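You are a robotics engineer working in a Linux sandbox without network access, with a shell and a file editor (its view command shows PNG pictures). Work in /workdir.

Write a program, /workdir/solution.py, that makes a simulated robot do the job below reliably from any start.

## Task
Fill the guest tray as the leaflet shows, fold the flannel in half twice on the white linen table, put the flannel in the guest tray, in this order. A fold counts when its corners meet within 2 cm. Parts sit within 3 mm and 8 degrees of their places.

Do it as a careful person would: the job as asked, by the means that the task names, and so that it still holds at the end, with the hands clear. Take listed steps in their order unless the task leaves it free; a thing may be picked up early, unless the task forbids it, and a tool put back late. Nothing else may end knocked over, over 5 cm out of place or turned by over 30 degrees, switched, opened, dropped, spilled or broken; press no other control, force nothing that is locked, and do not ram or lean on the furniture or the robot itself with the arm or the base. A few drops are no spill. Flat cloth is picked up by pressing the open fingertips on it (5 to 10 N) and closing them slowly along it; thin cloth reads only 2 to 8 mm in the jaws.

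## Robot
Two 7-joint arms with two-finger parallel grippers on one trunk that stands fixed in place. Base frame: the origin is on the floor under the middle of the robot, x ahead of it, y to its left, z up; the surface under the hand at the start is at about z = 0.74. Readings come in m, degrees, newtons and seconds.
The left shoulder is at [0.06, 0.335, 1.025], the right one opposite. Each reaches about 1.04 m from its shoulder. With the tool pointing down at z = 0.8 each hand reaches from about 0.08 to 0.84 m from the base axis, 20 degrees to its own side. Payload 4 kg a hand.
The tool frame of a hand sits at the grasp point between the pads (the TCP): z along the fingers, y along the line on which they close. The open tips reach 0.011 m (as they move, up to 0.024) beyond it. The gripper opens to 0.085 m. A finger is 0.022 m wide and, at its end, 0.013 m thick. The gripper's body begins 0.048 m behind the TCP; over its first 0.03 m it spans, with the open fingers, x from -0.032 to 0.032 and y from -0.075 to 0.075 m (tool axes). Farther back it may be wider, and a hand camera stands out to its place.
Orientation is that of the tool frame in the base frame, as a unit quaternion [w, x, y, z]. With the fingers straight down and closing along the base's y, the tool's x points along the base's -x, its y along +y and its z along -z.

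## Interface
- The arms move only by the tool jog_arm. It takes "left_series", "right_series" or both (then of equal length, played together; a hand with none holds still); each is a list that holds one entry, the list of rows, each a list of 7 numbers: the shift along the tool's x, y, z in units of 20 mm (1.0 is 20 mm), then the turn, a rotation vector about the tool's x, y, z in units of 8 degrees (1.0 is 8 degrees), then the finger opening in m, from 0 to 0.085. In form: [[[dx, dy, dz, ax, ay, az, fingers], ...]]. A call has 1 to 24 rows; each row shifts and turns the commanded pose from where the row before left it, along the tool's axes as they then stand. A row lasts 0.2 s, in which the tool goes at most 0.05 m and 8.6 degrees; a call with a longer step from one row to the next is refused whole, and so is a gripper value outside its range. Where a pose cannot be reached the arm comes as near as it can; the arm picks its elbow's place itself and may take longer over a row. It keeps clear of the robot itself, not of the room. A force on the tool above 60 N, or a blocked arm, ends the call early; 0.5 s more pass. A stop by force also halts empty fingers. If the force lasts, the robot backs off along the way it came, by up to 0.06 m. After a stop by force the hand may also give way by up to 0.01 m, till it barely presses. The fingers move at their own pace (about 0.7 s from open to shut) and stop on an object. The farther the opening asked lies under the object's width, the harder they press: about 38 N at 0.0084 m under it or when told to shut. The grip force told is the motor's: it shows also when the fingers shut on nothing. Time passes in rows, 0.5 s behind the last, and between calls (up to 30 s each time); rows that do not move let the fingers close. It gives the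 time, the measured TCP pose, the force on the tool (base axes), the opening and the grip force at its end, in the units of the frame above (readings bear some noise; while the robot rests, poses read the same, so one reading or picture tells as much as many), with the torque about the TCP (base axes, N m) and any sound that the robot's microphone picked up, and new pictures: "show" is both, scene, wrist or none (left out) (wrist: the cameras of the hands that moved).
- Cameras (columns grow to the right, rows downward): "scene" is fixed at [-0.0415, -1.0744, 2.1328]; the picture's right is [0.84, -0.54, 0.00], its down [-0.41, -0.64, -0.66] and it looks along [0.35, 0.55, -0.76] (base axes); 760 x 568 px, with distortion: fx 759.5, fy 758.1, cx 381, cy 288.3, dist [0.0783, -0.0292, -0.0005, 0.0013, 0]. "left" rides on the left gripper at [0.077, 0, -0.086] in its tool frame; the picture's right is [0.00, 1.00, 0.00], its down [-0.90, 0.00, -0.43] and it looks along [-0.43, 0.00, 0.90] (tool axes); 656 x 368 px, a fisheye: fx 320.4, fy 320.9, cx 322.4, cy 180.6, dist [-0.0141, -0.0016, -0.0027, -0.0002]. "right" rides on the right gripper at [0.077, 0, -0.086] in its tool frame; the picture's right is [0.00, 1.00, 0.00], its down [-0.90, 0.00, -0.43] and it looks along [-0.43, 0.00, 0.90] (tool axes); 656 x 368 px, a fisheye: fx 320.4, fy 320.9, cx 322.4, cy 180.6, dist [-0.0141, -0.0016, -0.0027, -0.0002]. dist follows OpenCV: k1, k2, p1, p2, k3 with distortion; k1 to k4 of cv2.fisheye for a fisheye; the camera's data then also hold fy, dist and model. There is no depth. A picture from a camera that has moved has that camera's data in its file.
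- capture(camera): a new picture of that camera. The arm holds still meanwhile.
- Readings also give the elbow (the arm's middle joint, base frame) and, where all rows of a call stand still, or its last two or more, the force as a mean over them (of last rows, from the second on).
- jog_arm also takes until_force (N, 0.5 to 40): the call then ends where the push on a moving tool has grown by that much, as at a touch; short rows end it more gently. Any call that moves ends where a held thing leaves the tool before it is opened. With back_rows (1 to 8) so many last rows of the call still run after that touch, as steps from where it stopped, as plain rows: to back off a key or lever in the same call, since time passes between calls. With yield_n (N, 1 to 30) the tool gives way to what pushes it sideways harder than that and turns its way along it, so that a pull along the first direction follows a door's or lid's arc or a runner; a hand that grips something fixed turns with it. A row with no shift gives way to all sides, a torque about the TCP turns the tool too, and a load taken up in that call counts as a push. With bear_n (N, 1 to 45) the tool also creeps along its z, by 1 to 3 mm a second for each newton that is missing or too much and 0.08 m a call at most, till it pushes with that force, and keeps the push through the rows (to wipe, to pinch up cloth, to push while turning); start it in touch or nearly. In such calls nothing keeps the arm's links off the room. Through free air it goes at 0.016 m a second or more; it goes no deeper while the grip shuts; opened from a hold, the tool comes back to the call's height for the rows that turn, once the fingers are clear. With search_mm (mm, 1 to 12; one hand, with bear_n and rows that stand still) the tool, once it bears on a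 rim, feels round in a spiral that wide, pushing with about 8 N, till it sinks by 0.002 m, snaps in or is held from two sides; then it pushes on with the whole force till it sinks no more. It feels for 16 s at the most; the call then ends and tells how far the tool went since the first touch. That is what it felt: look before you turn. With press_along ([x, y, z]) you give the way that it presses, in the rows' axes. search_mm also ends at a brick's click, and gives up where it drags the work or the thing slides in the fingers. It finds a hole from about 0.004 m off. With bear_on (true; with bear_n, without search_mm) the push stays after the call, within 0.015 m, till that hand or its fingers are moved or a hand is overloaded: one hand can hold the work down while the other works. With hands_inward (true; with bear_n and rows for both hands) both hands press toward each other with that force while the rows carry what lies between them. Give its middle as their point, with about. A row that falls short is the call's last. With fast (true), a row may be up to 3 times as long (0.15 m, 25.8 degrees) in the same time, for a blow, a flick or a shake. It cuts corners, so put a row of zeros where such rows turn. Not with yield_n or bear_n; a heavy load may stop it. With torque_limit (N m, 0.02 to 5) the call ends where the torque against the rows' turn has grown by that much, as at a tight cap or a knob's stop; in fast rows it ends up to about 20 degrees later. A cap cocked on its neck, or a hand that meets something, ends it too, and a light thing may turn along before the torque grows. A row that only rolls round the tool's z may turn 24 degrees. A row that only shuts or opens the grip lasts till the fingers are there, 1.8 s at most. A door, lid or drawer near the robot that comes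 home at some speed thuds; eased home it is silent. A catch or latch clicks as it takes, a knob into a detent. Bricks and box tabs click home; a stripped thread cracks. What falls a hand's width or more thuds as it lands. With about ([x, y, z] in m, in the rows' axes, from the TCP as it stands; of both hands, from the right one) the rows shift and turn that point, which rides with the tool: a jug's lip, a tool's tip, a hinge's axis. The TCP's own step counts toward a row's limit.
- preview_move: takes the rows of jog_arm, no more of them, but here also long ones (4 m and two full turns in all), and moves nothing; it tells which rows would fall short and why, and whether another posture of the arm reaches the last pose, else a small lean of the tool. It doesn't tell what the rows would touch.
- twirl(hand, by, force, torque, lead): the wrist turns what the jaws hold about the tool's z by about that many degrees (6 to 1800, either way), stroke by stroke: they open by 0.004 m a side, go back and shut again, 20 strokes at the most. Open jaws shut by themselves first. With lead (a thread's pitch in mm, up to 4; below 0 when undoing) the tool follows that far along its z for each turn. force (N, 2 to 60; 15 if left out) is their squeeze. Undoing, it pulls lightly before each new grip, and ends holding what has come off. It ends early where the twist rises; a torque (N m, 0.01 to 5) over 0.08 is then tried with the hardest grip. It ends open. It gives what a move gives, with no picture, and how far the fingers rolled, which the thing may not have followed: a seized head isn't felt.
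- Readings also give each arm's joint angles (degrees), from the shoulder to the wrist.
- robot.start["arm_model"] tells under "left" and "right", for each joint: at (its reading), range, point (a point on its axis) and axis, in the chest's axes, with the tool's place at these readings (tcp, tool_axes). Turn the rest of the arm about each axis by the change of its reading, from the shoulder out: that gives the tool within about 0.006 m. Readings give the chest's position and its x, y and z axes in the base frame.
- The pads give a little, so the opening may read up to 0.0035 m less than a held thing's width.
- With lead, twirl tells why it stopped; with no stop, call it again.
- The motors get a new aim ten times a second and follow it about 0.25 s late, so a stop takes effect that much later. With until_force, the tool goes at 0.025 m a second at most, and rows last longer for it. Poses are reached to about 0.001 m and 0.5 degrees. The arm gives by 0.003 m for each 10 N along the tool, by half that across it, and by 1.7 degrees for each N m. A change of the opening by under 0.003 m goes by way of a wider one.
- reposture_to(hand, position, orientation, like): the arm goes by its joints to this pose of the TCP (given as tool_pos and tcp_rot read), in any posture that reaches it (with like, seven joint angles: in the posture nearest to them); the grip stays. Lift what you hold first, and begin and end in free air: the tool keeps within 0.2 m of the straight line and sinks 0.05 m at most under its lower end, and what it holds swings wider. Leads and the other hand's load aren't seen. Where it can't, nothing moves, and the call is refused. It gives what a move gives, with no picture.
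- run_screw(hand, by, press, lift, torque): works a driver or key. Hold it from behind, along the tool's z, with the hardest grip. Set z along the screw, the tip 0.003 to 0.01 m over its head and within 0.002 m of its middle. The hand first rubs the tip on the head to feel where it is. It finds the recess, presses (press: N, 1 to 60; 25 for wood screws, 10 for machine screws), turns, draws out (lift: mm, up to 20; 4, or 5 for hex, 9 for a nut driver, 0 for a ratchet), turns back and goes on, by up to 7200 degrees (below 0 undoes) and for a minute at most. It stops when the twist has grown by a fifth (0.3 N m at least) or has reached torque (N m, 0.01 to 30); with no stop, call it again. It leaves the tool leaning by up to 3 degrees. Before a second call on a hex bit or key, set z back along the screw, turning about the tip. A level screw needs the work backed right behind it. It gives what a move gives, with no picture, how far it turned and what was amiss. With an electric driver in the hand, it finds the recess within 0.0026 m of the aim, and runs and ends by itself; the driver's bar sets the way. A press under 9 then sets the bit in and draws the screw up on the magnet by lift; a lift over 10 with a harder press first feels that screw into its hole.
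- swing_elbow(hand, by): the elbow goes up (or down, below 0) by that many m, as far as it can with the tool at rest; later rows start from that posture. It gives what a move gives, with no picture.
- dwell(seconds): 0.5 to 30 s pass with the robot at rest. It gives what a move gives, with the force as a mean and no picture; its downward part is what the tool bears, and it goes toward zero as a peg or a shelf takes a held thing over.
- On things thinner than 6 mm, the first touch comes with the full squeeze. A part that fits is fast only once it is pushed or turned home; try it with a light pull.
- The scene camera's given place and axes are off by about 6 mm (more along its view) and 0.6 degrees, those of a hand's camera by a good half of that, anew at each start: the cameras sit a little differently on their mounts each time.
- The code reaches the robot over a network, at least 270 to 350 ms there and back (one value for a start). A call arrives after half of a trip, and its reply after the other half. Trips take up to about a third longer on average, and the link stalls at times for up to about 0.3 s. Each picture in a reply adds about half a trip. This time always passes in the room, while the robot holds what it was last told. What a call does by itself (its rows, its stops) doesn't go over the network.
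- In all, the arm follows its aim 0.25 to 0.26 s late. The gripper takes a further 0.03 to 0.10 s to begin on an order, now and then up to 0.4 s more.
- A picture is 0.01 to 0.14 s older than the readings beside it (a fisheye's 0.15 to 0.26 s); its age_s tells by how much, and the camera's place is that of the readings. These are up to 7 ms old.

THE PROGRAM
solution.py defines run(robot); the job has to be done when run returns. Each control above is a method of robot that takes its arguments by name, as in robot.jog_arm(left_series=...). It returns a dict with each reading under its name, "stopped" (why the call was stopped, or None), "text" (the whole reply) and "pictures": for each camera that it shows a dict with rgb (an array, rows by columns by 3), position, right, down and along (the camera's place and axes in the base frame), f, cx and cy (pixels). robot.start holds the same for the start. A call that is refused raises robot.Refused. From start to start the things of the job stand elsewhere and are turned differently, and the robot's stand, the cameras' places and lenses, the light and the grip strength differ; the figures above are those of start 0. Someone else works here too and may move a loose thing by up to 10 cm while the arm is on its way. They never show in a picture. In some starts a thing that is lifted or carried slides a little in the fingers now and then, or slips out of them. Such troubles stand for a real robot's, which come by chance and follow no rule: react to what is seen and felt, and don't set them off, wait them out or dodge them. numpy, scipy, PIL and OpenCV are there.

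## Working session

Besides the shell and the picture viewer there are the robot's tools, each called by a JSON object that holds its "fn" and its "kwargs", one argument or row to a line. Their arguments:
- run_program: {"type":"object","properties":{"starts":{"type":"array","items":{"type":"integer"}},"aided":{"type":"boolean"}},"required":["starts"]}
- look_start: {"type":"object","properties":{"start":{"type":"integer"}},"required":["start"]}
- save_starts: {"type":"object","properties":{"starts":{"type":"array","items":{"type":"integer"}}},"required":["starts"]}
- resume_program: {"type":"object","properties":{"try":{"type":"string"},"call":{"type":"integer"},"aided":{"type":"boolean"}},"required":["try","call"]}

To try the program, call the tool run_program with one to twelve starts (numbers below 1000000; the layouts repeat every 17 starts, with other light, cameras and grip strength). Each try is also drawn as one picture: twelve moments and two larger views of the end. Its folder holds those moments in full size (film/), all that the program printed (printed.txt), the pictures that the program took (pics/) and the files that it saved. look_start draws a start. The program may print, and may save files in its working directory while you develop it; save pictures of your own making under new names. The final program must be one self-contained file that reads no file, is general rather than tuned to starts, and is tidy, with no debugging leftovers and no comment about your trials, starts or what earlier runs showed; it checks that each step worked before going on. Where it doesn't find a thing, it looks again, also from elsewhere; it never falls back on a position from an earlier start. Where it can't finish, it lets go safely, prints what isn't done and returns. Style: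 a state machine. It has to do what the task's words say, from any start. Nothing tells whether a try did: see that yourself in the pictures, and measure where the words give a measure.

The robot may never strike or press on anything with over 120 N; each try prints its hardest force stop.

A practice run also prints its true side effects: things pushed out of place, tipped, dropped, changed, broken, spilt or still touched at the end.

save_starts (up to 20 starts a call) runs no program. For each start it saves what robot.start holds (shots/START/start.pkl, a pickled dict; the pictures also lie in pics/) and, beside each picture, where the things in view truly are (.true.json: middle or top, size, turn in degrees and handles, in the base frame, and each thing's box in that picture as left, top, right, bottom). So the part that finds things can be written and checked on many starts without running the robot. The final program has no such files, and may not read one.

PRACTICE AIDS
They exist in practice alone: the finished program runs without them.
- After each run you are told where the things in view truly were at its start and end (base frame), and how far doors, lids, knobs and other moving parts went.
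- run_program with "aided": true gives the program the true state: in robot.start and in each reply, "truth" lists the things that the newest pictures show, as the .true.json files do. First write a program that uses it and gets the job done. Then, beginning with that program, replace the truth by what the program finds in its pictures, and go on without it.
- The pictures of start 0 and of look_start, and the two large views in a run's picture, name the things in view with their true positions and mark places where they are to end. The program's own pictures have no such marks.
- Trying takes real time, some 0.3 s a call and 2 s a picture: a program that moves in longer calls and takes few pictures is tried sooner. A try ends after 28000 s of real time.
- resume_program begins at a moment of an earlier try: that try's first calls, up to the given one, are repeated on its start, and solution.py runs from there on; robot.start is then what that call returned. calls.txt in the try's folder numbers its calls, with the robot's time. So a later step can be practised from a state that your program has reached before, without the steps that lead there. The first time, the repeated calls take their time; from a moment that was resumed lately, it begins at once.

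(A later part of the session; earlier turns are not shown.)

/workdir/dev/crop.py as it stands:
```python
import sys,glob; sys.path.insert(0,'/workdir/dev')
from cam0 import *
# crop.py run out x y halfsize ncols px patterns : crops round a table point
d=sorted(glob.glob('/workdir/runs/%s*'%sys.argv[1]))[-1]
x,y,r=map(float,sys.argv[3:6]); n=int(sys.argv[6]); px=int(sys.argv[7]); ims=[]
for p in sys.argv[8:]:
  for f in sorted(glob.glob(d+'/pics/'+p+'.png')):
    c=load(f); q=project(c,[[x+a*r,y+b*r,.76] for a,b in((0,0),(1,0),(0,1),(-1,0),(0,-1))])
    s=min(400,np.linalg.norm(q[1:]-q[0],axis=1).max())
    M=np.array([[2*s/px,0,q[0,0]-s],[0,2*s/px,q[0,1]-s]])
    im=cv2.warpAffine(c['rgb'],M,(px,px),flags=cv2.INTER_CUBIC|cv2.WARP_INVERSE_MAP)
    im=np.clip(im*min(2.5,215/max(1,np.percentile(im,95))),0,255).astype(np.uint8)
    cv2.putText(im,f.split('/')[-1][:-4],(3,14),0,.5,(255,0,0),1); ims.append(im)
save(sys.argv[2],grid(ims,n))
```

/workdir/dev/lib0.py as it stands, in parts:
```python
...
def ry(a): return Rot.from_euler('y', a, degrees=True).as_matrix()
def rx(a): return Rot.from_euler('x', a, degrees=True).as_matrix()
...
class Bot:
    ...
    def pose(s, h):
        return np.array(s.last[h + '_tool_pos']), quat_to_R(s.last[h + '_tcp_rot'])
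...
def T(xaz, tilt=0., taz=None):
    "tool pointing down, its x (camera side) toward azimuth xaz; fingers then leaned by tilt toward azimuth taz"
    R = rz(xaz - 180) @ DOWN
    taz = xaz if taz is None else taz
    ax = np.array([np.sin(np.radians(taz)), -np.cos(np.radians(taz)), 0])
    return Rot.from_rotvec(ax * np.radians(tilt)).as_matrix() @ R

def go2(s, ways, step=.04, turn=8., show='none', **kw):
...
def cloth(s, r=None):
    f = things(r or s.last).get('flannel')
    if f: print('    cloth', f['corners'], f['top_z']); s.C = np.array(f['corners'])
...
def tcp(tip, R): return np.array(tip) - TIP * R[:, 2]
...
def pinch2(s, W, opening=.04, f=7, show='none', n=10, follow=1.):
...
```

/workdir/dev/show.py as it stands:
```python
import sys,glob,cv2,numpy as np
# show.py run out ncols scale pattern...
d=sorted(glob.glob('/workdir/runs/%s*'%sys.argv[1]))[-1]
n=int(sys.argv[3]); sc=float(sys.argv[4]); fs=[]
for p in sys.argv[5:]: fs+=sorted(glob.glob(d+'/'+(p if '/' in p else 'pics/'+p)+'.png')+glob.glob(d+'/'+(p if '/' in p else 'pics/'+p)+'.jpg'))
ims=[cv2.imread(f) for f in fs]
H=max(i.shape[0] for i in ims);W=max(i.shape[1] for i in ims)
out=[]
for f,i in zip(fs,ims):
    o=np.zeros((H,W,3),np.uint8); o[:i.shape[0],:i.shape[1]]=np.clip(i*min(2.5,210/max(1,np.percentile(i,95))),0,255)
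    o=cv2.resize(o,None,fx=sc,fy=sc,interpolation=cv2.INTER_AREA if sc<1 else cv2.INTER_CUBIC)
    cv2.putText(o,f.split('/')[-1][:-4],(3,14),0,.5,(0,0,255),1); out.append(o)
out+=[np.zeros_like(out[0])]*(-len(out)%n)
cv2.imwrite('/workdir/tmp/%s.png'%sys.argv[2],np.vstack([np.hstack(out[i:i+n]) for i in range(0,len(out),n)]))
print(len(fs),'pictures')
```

View /workdir/tmp/a.png

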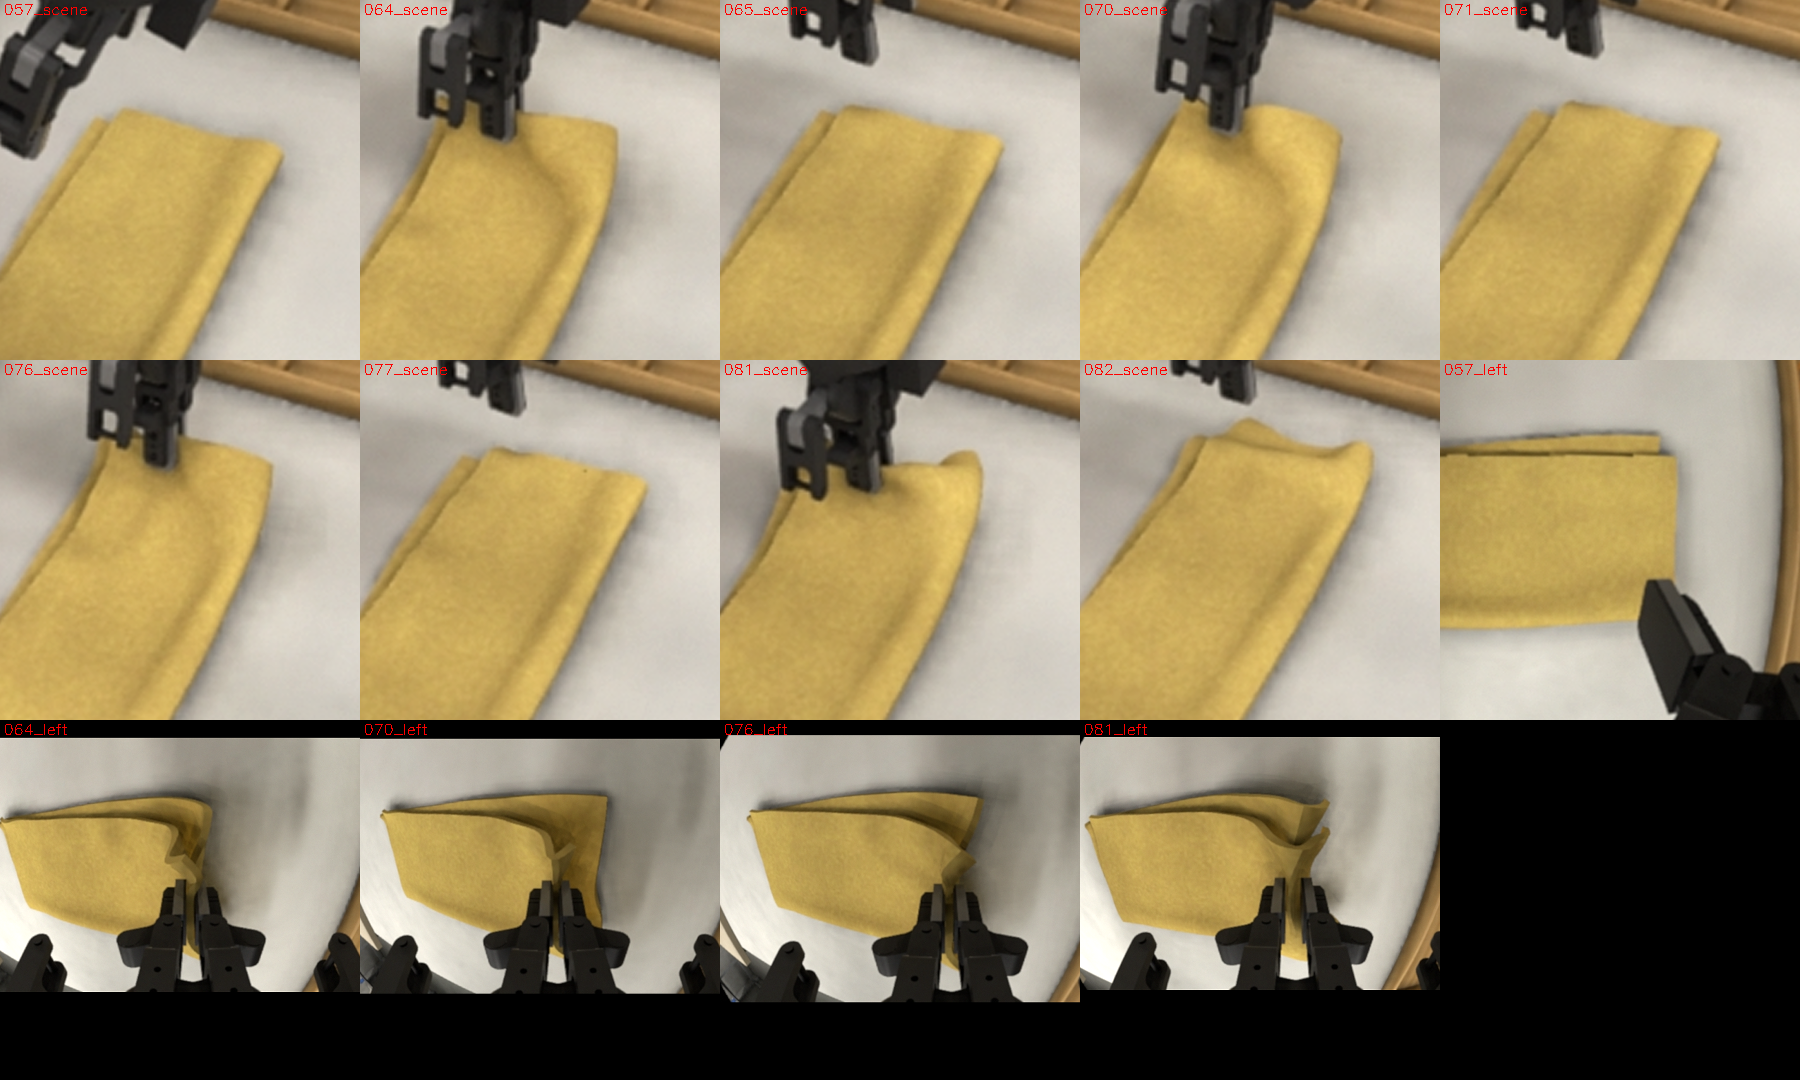

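```bash
cd /workdir; cat dev/lib0.py - > solution.py <<'E'

def run(robot):
    b = Bot(robot)
    R = T(0, 0)
    A = np.array([.632, .183])
    b.go2({'left': [([.63, .18, .86], R, .04)]})
    b.pinch2({'left': (A, 90, R, .040)}, opening=.034, f=10, show='wrist')
    def at(u, z, pitch=0, g=None):
        r = rx(-pitch) @ R
        return (tcp([A[0], A[1] + u, .748 + z], r), r) + (() if g is None else (g,))
    def path(*ws, **kw): return b.go2({'left': [at(*w) for w in ws]}, **kw)
    path((.045, .03), (.08, .07, 10), (.13, .085, 20), step=.02, show='both')
    path((.19, .07, 25), (.22, .04, 25), step=.02, show='both')
    path((.228, .018, 25), step=.01, show='both')
    path((.24, .022, 25, .04), (.255, .028, 25, .07), (.28, .03, 25, .085), (.30, .035, 25, .085), (.30, .08, 25, .085), step=.01, show='both')
    b.go2({'left': [([.63, .38, .90], T(0, 20), .085)]}, show='both')
E
```

```text
(no output)
```

{"fn": "resume_program", "kwargs": {
  "try": "009_start14",
  "call": 38,
  "aided": true
}}

```text
start 14: the program ran to its end; ended at 119 s after 9 calls; force stops 0; side effects: none; picture: runs/012_start14/film.png
truly, at the start (base frame, m): guest tray middle [0.588, -0.033, 0.754], turned -90.0 degrees; guest soap dish middle [0.39, -0.198, 0.753], turned -8.0 degrees; guest soap middle [0.428, -0.448, 0.751], turned -154.0 degrees; rinsing tumbler middle [0.63, -0.338, 0.783], turned -85.0 degrees; cotton pad jar middle [0.748, -0.402, 0.763], turned 24.0 degrees; jar lid middle [0.48, -0.204, 0.755], turned -6.0 degrees; small shampoo bottle middle [0.627, -0.259, 0.78], turned 81.0 degrees; small conditioner bottle middle [0.528, -0.364, 0.78], turned 97.0 degrees; small lotion bottle middle [0.412, -0.337, 0.78], turned -82.0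 degrees; flannel middle [0.63, 0.277, 0.755]; white linen table top [0.685, 0.05, 0.74], turned 90.0 degrees; guest tray top [0.507, -0.034, 0.746], turned -90.0 degrees
truly, at the end (base frame, m): guest tray middle [0.588, -0.033, 0.754], turned -90.0 degrees; guest soap dish middle [0.39, -0.198, 0.753], turned -8.0 degrees; guest soap middle [0.428, -0.448, 0.751], turned -154.0 degrees; rinsing tumbler middle [0.63, -0.338, 0.783], turned -85.0 degrees; cotton pad jar middle [0.748, -0.402, 0.763], turned 24.0 degrees; jar lid middle [0.48, -0.204, 0.755], turned -6.0 degrees; small shampoo bottle middle [0.627, -0.259, 0.78], turned 81.0 degrees; small conditioner bottle middle [0.528, -0.364, 0.78], turned 97.0 degrees; small lotion bottle middle [0.412, -0.337, 0.78], turned -82.0 degrees; flannel middle [0.618, 0.355, 0.752]; white linen table top [0.685, 0.05, 0.74], turned 90.0 degrees; guest tray top [0.507, -0.034, 0.746], turned -90.0 degrees; guest tray leaflet middle [0.911, 0.155, 0.873], turned -91.0 degrees
t 97.3 left at [0.6304 0.1812 0.8603] err [0.4 1.2 0.3] rot 0.3 F [1.0, 0.2, 0.4] gap 0.0397 gf 0 q [ 21  47  14  70 -11  64  -7]
    cloth [[0.54, 0.443, 0.746], [0.547, 0.175, 0.759], [0.679, 0.185, 0.745], [0.664, 0.441, 0.756]] 0.761
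t 98.9 left at [0.6309 0.2063 0.7759] err [-1.1  0.3 -0.1] rot 0.4 F [-0.4, -0.1, 0.2] gap 0.0338 gf 0 q [ 18  53  12  75 -12  53  -4]
    cloth [[0.54, 0.443, 0.746], [0.547, 0.175, 0.759], [0.679, 0.185, 0.745], [0.664, 0.441, 0.756]] 0.761
stopped stopped in row 2 (left hand): the force on the tool changed by as much as was asked; the commanded pose now lies on the row's line, as far along as the tool got
t 100.4 left at [0.6324 0.2059 0.7712] err [ 0.4 -0.1 17.2] rot 0.4 F [-0.8, -0.2, 2.2] gap 0.0338 gf 0 q [ 18  54  12  75 -12  53  -4]
    cloth [[0.54, 0.443, 0.746], [0.548, 0.174, 0.758], [0.679, 0.185, 0.744], [0.664, 0.441, 0.755]] 0.761
t 104.2 left at [0.6343 0.2197 0.7701]  F [0.1, -2.9, 10.6] gap 0.0045 gf 20 q [ 17  53  12  76 -12  52  -2]
    cloth [[0.54, 0.439, 0.746], [0.554, 0.173, 0.743], [0.681, 0.186, 0.744], [0.664, 0.44, 0.755]] 0.763
t 107.6 left at [0.6308 0.3227 0.8487] err [-1.2  1.5 -6.9] rot 0.4 F [0.3, -0.2, 0.0] gap 0.0045 gf 20 q [-10  48   1  74 -22  64  21]
    cloth [[0.54, 0.44, 0.745], [0.635, 0.187, 0.753], [0.68, 0.185, 0.746], [0.664, 0.44, 0.755]] 0.839
t 110.2 left at [0.632  0.4143 0.8095] err [ 0.   1.2 -0.3] rot 0.2 F [0.9, 0.0, -1.3] gap 0.0045 gf 19 q [-21  56  -2  67 -24  68  32]
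    cloth [[0.54, 0.44, 0.745], [0.612, 0.27, 0.756], [0.712, 0.238, 0.744], [0.664, 0.44, 0.755]] 0.804
t 111.9 left at [0.6304 0.4214 0.7876] err [-1.6  0.3 -0.2] rot 0.0 F [0.3, 0.6, -1.1] gap 0.0045 gf 20 q [-22  58  -2  68 -24  66  33]
    cloth [[0.54, 0.44, 0.745], [0.662, 0.238, 0.752], [0.711, 0.238, 0.744], [0.666, 0.441, 0.752]] 0.784
t 116.1 left at [0.6324 0.4928 0.8505] err [ 0.4 -0.3  0.7] rot 0.1 F [-0.4, -0.7, 0.0] gap 0.0850 gf 0 q [-28  57  -1  56 -22  80  34]
    cloth [[0.54, 0.44, 0.745], [0.611, 0.269, 0.754], [0.711, 0.237, 0.744], [0.665, 0.441, 0.753]] 0.785
t 118.1 left at [0.6299 0.381  0.9009] err [-0.1  1.   0.9] rot 0.2 F [-0.4, 0.1, 0.6] gap 0.0850 gf 0 q [  6  32  19  97 -23  34  25]
    cloth [[0.54, 0.44, 0.745], [0.611, 0.269, 0.754], [0.711, 0.237, 0.744], [0.665, 0.441, 0.753]] 0.785
```

```bash
cd /workdir; python3 dev/crop.py 012 a .61 .34 .15 6 300 '*_scene' '*[!8]_left'
```

```text
(no output)
```

View /workdir/tmp/a.png

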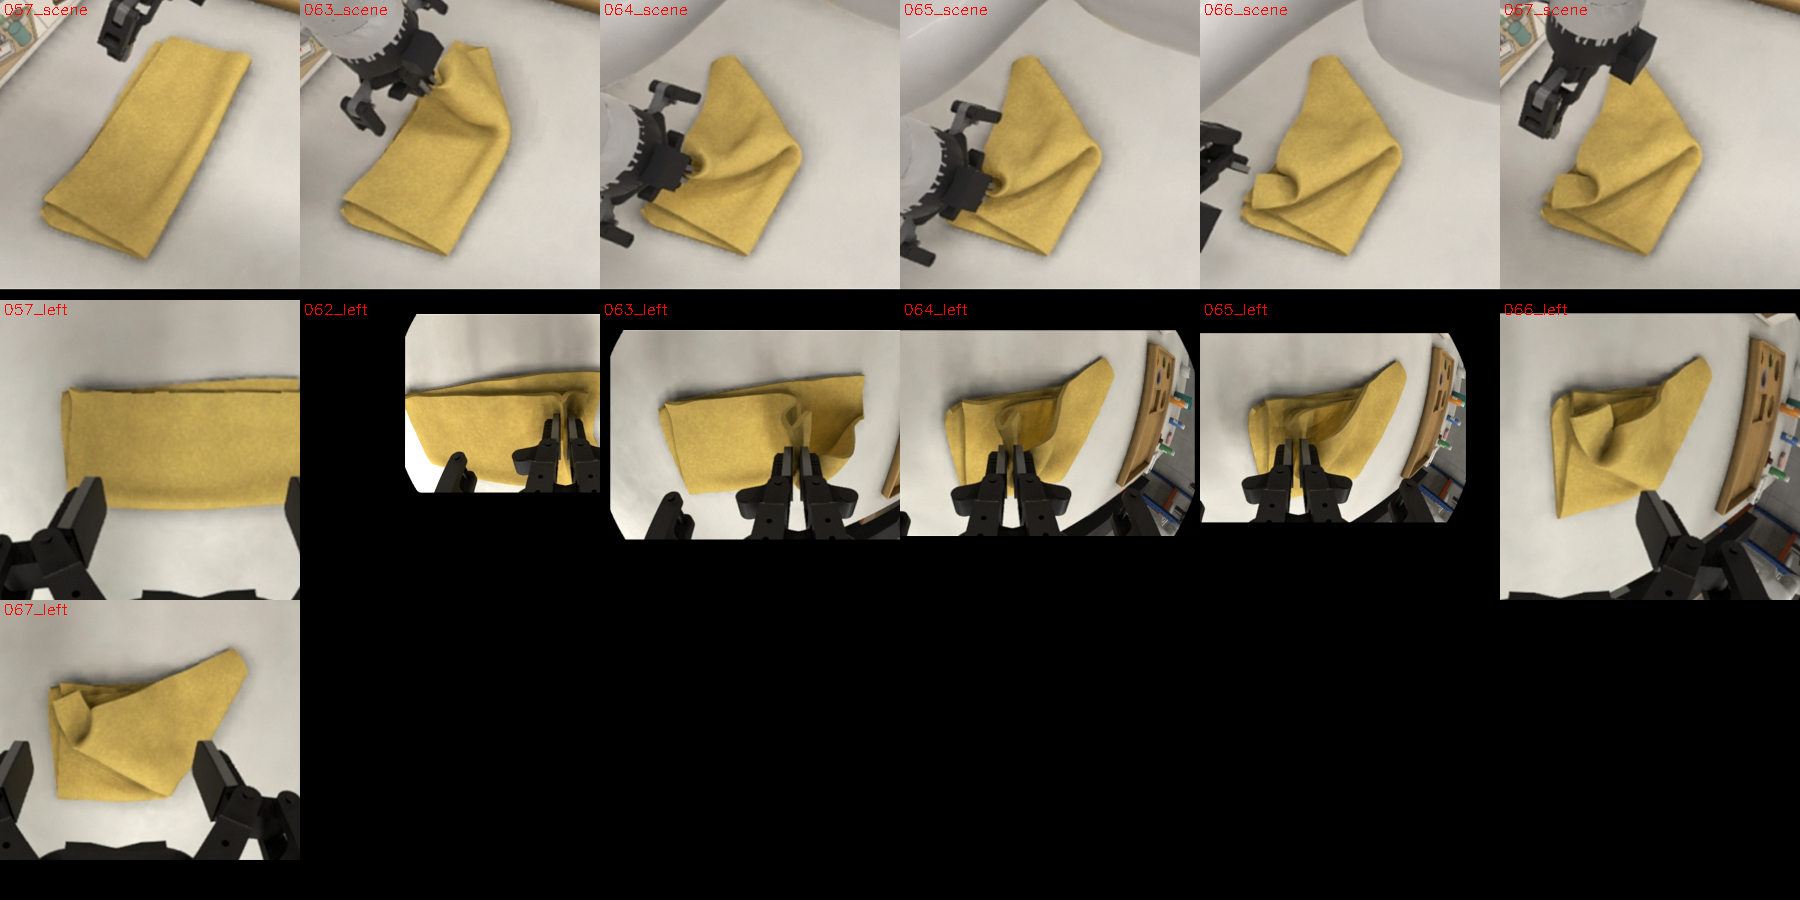

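```bash
cd /workdir
cat dev/lib0.py - > solution.py <<'E'

def run(robot):
    b = Bot(robot); b.cloth(robot.start)
    C, A = b.C[0], b.C[1]
    RR, RL = T(90, 20), T(-90, 20)
    b.go2({'left': [([.45, .2, 1.0], T(225, 10)), ([.42, .22, .9], RL, .04)], 'right': [([.35, -.5, 1.0], T(270)), ([.4, -.3, 1.0], T(0))]})
    b.go2({'right': [([.42, -.08, .9], RR, .04)]})
    b.pinch2({'right': (A[:2] + [-.004, .012], 0, RR, .022), 'left': (C[:2] - [.004, .004], 0, RL, .024)}, show='wrist')
    yc = .21
    def at(x, z, w, pitch=0, g=None, dy=0):
        rr, rl = ry(-pitch) @ RR, ry(-pitch) @ RL
        e = () if g is None else (g,)
        return (tcp([x, yc - w + dy, .744 + z], rr), rr) + e, (tcp([x, yc + w + dy, .744 + z], rl), rl) + e
    def path(*ws, **kw): return b.go2({'right': [at(*w)[0] for w in ws], 'left': [at(*w)[1] for w in ws]}, **kw)
    w = (C[1] - A[1]) / 2 - .018
    path((.43, .08, w, 0, None, -.11), (.42, .2, w, 0, None, -.05), (.36, .29, w), step=.025)
    path((.36, .29, .14), step=.004, until_force=2, show='both')
    w = (b.pose('left')[0][1] - b.pose('right')[0][1]) / 2 - .024 * np.sin(np.radians(20)); print('w', w)
    path((.30, .28, w), (.295, .06, w), (.35, .03, w), step=.03, show='scene')
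    path((.5, .02, w, 5), (.625, .012, w, 10), step=.025, show='both')
    path((.635, .012, w, 10, .04), (.65, .014, w, 10, .07), (.66, .018, w, 10, .085), (.655, .07, w, 10, .085), step=.01)
    b.go2({'left': [([.54, yc, .98], T(0, 20), .085)], 'right': [([.4, -.2, .95], T(90), .085)]}, show='both')
E
```

```text
(no output)
```

{"fn": "run_program", "kwargs": {
  "starts": [8],
  "aided": true
}}

```text
start 8: the program ran to its end; ended at 43 s after 13 calls; force stops 0; side effects: none; picture: runs/013_start8/film.png
truly, at the start (base frame, m): guest tray middle [0.605, -0.124, 0.754], turned -72.0 degrees; guest soap dish middle [0.546, -0.336, 0.753], turned -160.0 degrees; guest soap middle [0.424, -0.413, 0.751], turned -66.0 degrees; rinsing tumbler middle [0.533, -0.446, 0.783], turned 99.0 degrees; cotton pad jar middle [0.413, -0.558, 0.763], turned 98.0 degrees; jar lid middle [0.834, -0.325, 0.755], turned -29.0 degrees; small shampoo bottle middle [0.353, -0.473, 0.78], turned 103.0 degrees; small conditioner bottle middle [0.667, -0.425, 0.78], turned 94.0 degrees; small lotion bottle middle [0.4, -0.347, 0.78], turned -89.0 degrees; flannel middle [0.503, 0.083, 0.757]; white linen table top [0.685, -0.05, 0.74], turned 90.0 degrees; guest tray top [0.528, -0.149, 0.746], turned -72.0 degrees
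truly, at the end (base frame, m): guest tray middle [0.605, -0.124, 0.754], turned -72.0 degrees; guest soap dish middle [0.546, -0.336, 0.753], turned -160.0 degrees; guest soap middle [0.424, -0.413, 0.751], turned -66.0 degrees; rinsing tumbler middle [0.533, -0.446, 0.783], turned 99.0 degrees; cotton pad jar middle [0.413, -0.558, 0.763], turned 98.0 degrees; jar lid middle [0.834, -0.325, 0.755], turned -29.0 degrees; small shampoo bottle middle [0.353, -0.473, 0.78], turned 103.0 degrees; small conditioner bottle middle [0.667, -0.425, 0.78], turned 94.0 degrees; small lotion bottle middle [0.4, -0.347, 0.78], turned -89.0 degrees; flannel middle [0.522, 0.207, 0.743]; white linen table top [0.685, -0.05, 0.74], turned 90.0 degrees; guest tray top [0.528, -0.149, 0.746], turned -72.0 degrees
 0.747], [0.494, 0.181, 0.743]] 0.8
t 26.4 right at [0.3585 0.1045 1.0566] err [-1.5 -0.3  0. ] rot 0.4 F [0.3, 0.1, -0.5] gap 0.0028 gf 39 q [ 22  24 -38  84   4  60  33]
t 26.4 left at [0.3604 0.3159 1.0543] err [ 0.4  0.7 -2.3] rot 0.2 F [0.5, -0.1, 0.7] gap 0.0027 gf 12 q [-18   2  -1 106 -20  78 112]
    cloth [[0.345, 0.334, 1.028], [0.358, 0.086, 1.032], [0.375, 0.082, 0.79], [0.385, 0.34, 0.78]] 1.039
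stopped stopped in row 3 (left hand): the force on the tool changed by as much as was asked; the commanded pose now lies on the row's line, as far along as the tool got
t 27.8 right at [0.3588 0.1009 1.0566] err [-1.2 39.1  0. ] rot 0.3 F [0.2, 1.3, -0.6] gap 0.0028 gf 39 q [ 22  23 -38  84   4  60  33]
t 27.8 left at [0.3605 0.3178 1.0538] err [  0.5 -40.4  -2.8] rot 0.3 F [0.5, -1.9, 0.5] gap 0.0027 gf 12 q [-18   2  -1 106 -20  78 113]
    cloth [[0.345, 0.336, 1.028], [0.358, 0.082, 1.032], [0.373, 0.08, 0.824], [0.369, 0.333, 0.778]] 1.038
w 0.10024151656018397
t 32.0 right at [0.3495 0.103  0.7961] err [-0.5  1.5 -0.5] rot 0.4 F [-1.0, 2.0, 0.9] gap 0.0028 gf 39 q [ 30  43 -28 107  16  19  28]
t 32.0 left at [0.3499 0.3195 0.7968] err [-0.1  1.   0.2] rot 0.2 F [0.6, -2.2, -0.9] gap 0.0027 gf 12 q [-21  30  -4 132 -37  29 142]
    cloth [[0.309, 0.339, 0.597], [0.315, 0.075, 0.546], [0.349, 0.085, 0.771], [0.35, 0.337, 0.776]] 0.781
t 35.3 right at [0.6218 0.101  0.7778] err [ 0.7 -0.5 -0.4] rot 0.4 F [-0.5, 2.3, 1.3] gap 0.0028 gf 39 q [ 19  61 -29  68  21  37  47]
t 35.3 left at [0.6216 0.3181 0.7794] err [ 0.5 -0.4  1.2] rot 0.2 F [0.9, -2.9, 0.6] gap 0.0027 gf 12 q [-10  48   0  91 -35  40 129]
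    cloth [[0.375, 0.325, 0.743], [0.408, 0.061, 0.743], [0.639, 0.095, 0.743], [0.625, 0.335, 0.759]] 0.764
t 38.9 right at [0.6495 0.1006 0.8377] err [-1.6 -0.9  1.5] rot 0.5 F [0.2, 0.7, 0.3] gap 0.0854 gf 0 q [ 18  59 -31  60  20  46  49]
t 38.9 left at [0.6517 0.3195 0.8366] err [0.6 1.  0.4] rot 0.6 F [-0.5, 0.8, 0.2] gap 0.0849 gf 0 q [ -9  46   2  83 -31  49 122]
    cloth [[0.377, 0.325, 0.743], [0.411, 0.061, 0.743], [0.672, 0.094, 0.746], [0.642, 0.345, 0.756]] 0.756
t 42.2 left at [0.5385 0.2102 0.981 ] err [-1.5  0.2  1. ] rot 0.4 F [0.9, 0.4, -0.1] gap 0.0849 gf 0 q [ 65  26  67 105 -31  46  13]
t 42.2 right at [ 0.4025 -0.1995  0.9496] err [ 2.5  0.5 -0.4] rot 0.4 F [0.3, 0.1, 0.2] gap 0.0854 gf 0 q [ -8  18 -35 108  12  57  57]
    cloth [[0.377, 0.325, 0.743], [0.411, 0.061, 0.743], [0.672, 0.094, 0.746], [0.642, 0.345, 0.756]] 0.756
```

```bash
cd /workdir; tail -1 runs/013*/calls.txt;  python3 dev/show.py 013 a 4 0.6 '0*_scene' '0[01][1-9]_left' '0[12]0_left' '02[1-9]_left'
```

```text
13 42.2 s jog_arm
9 pictures
```

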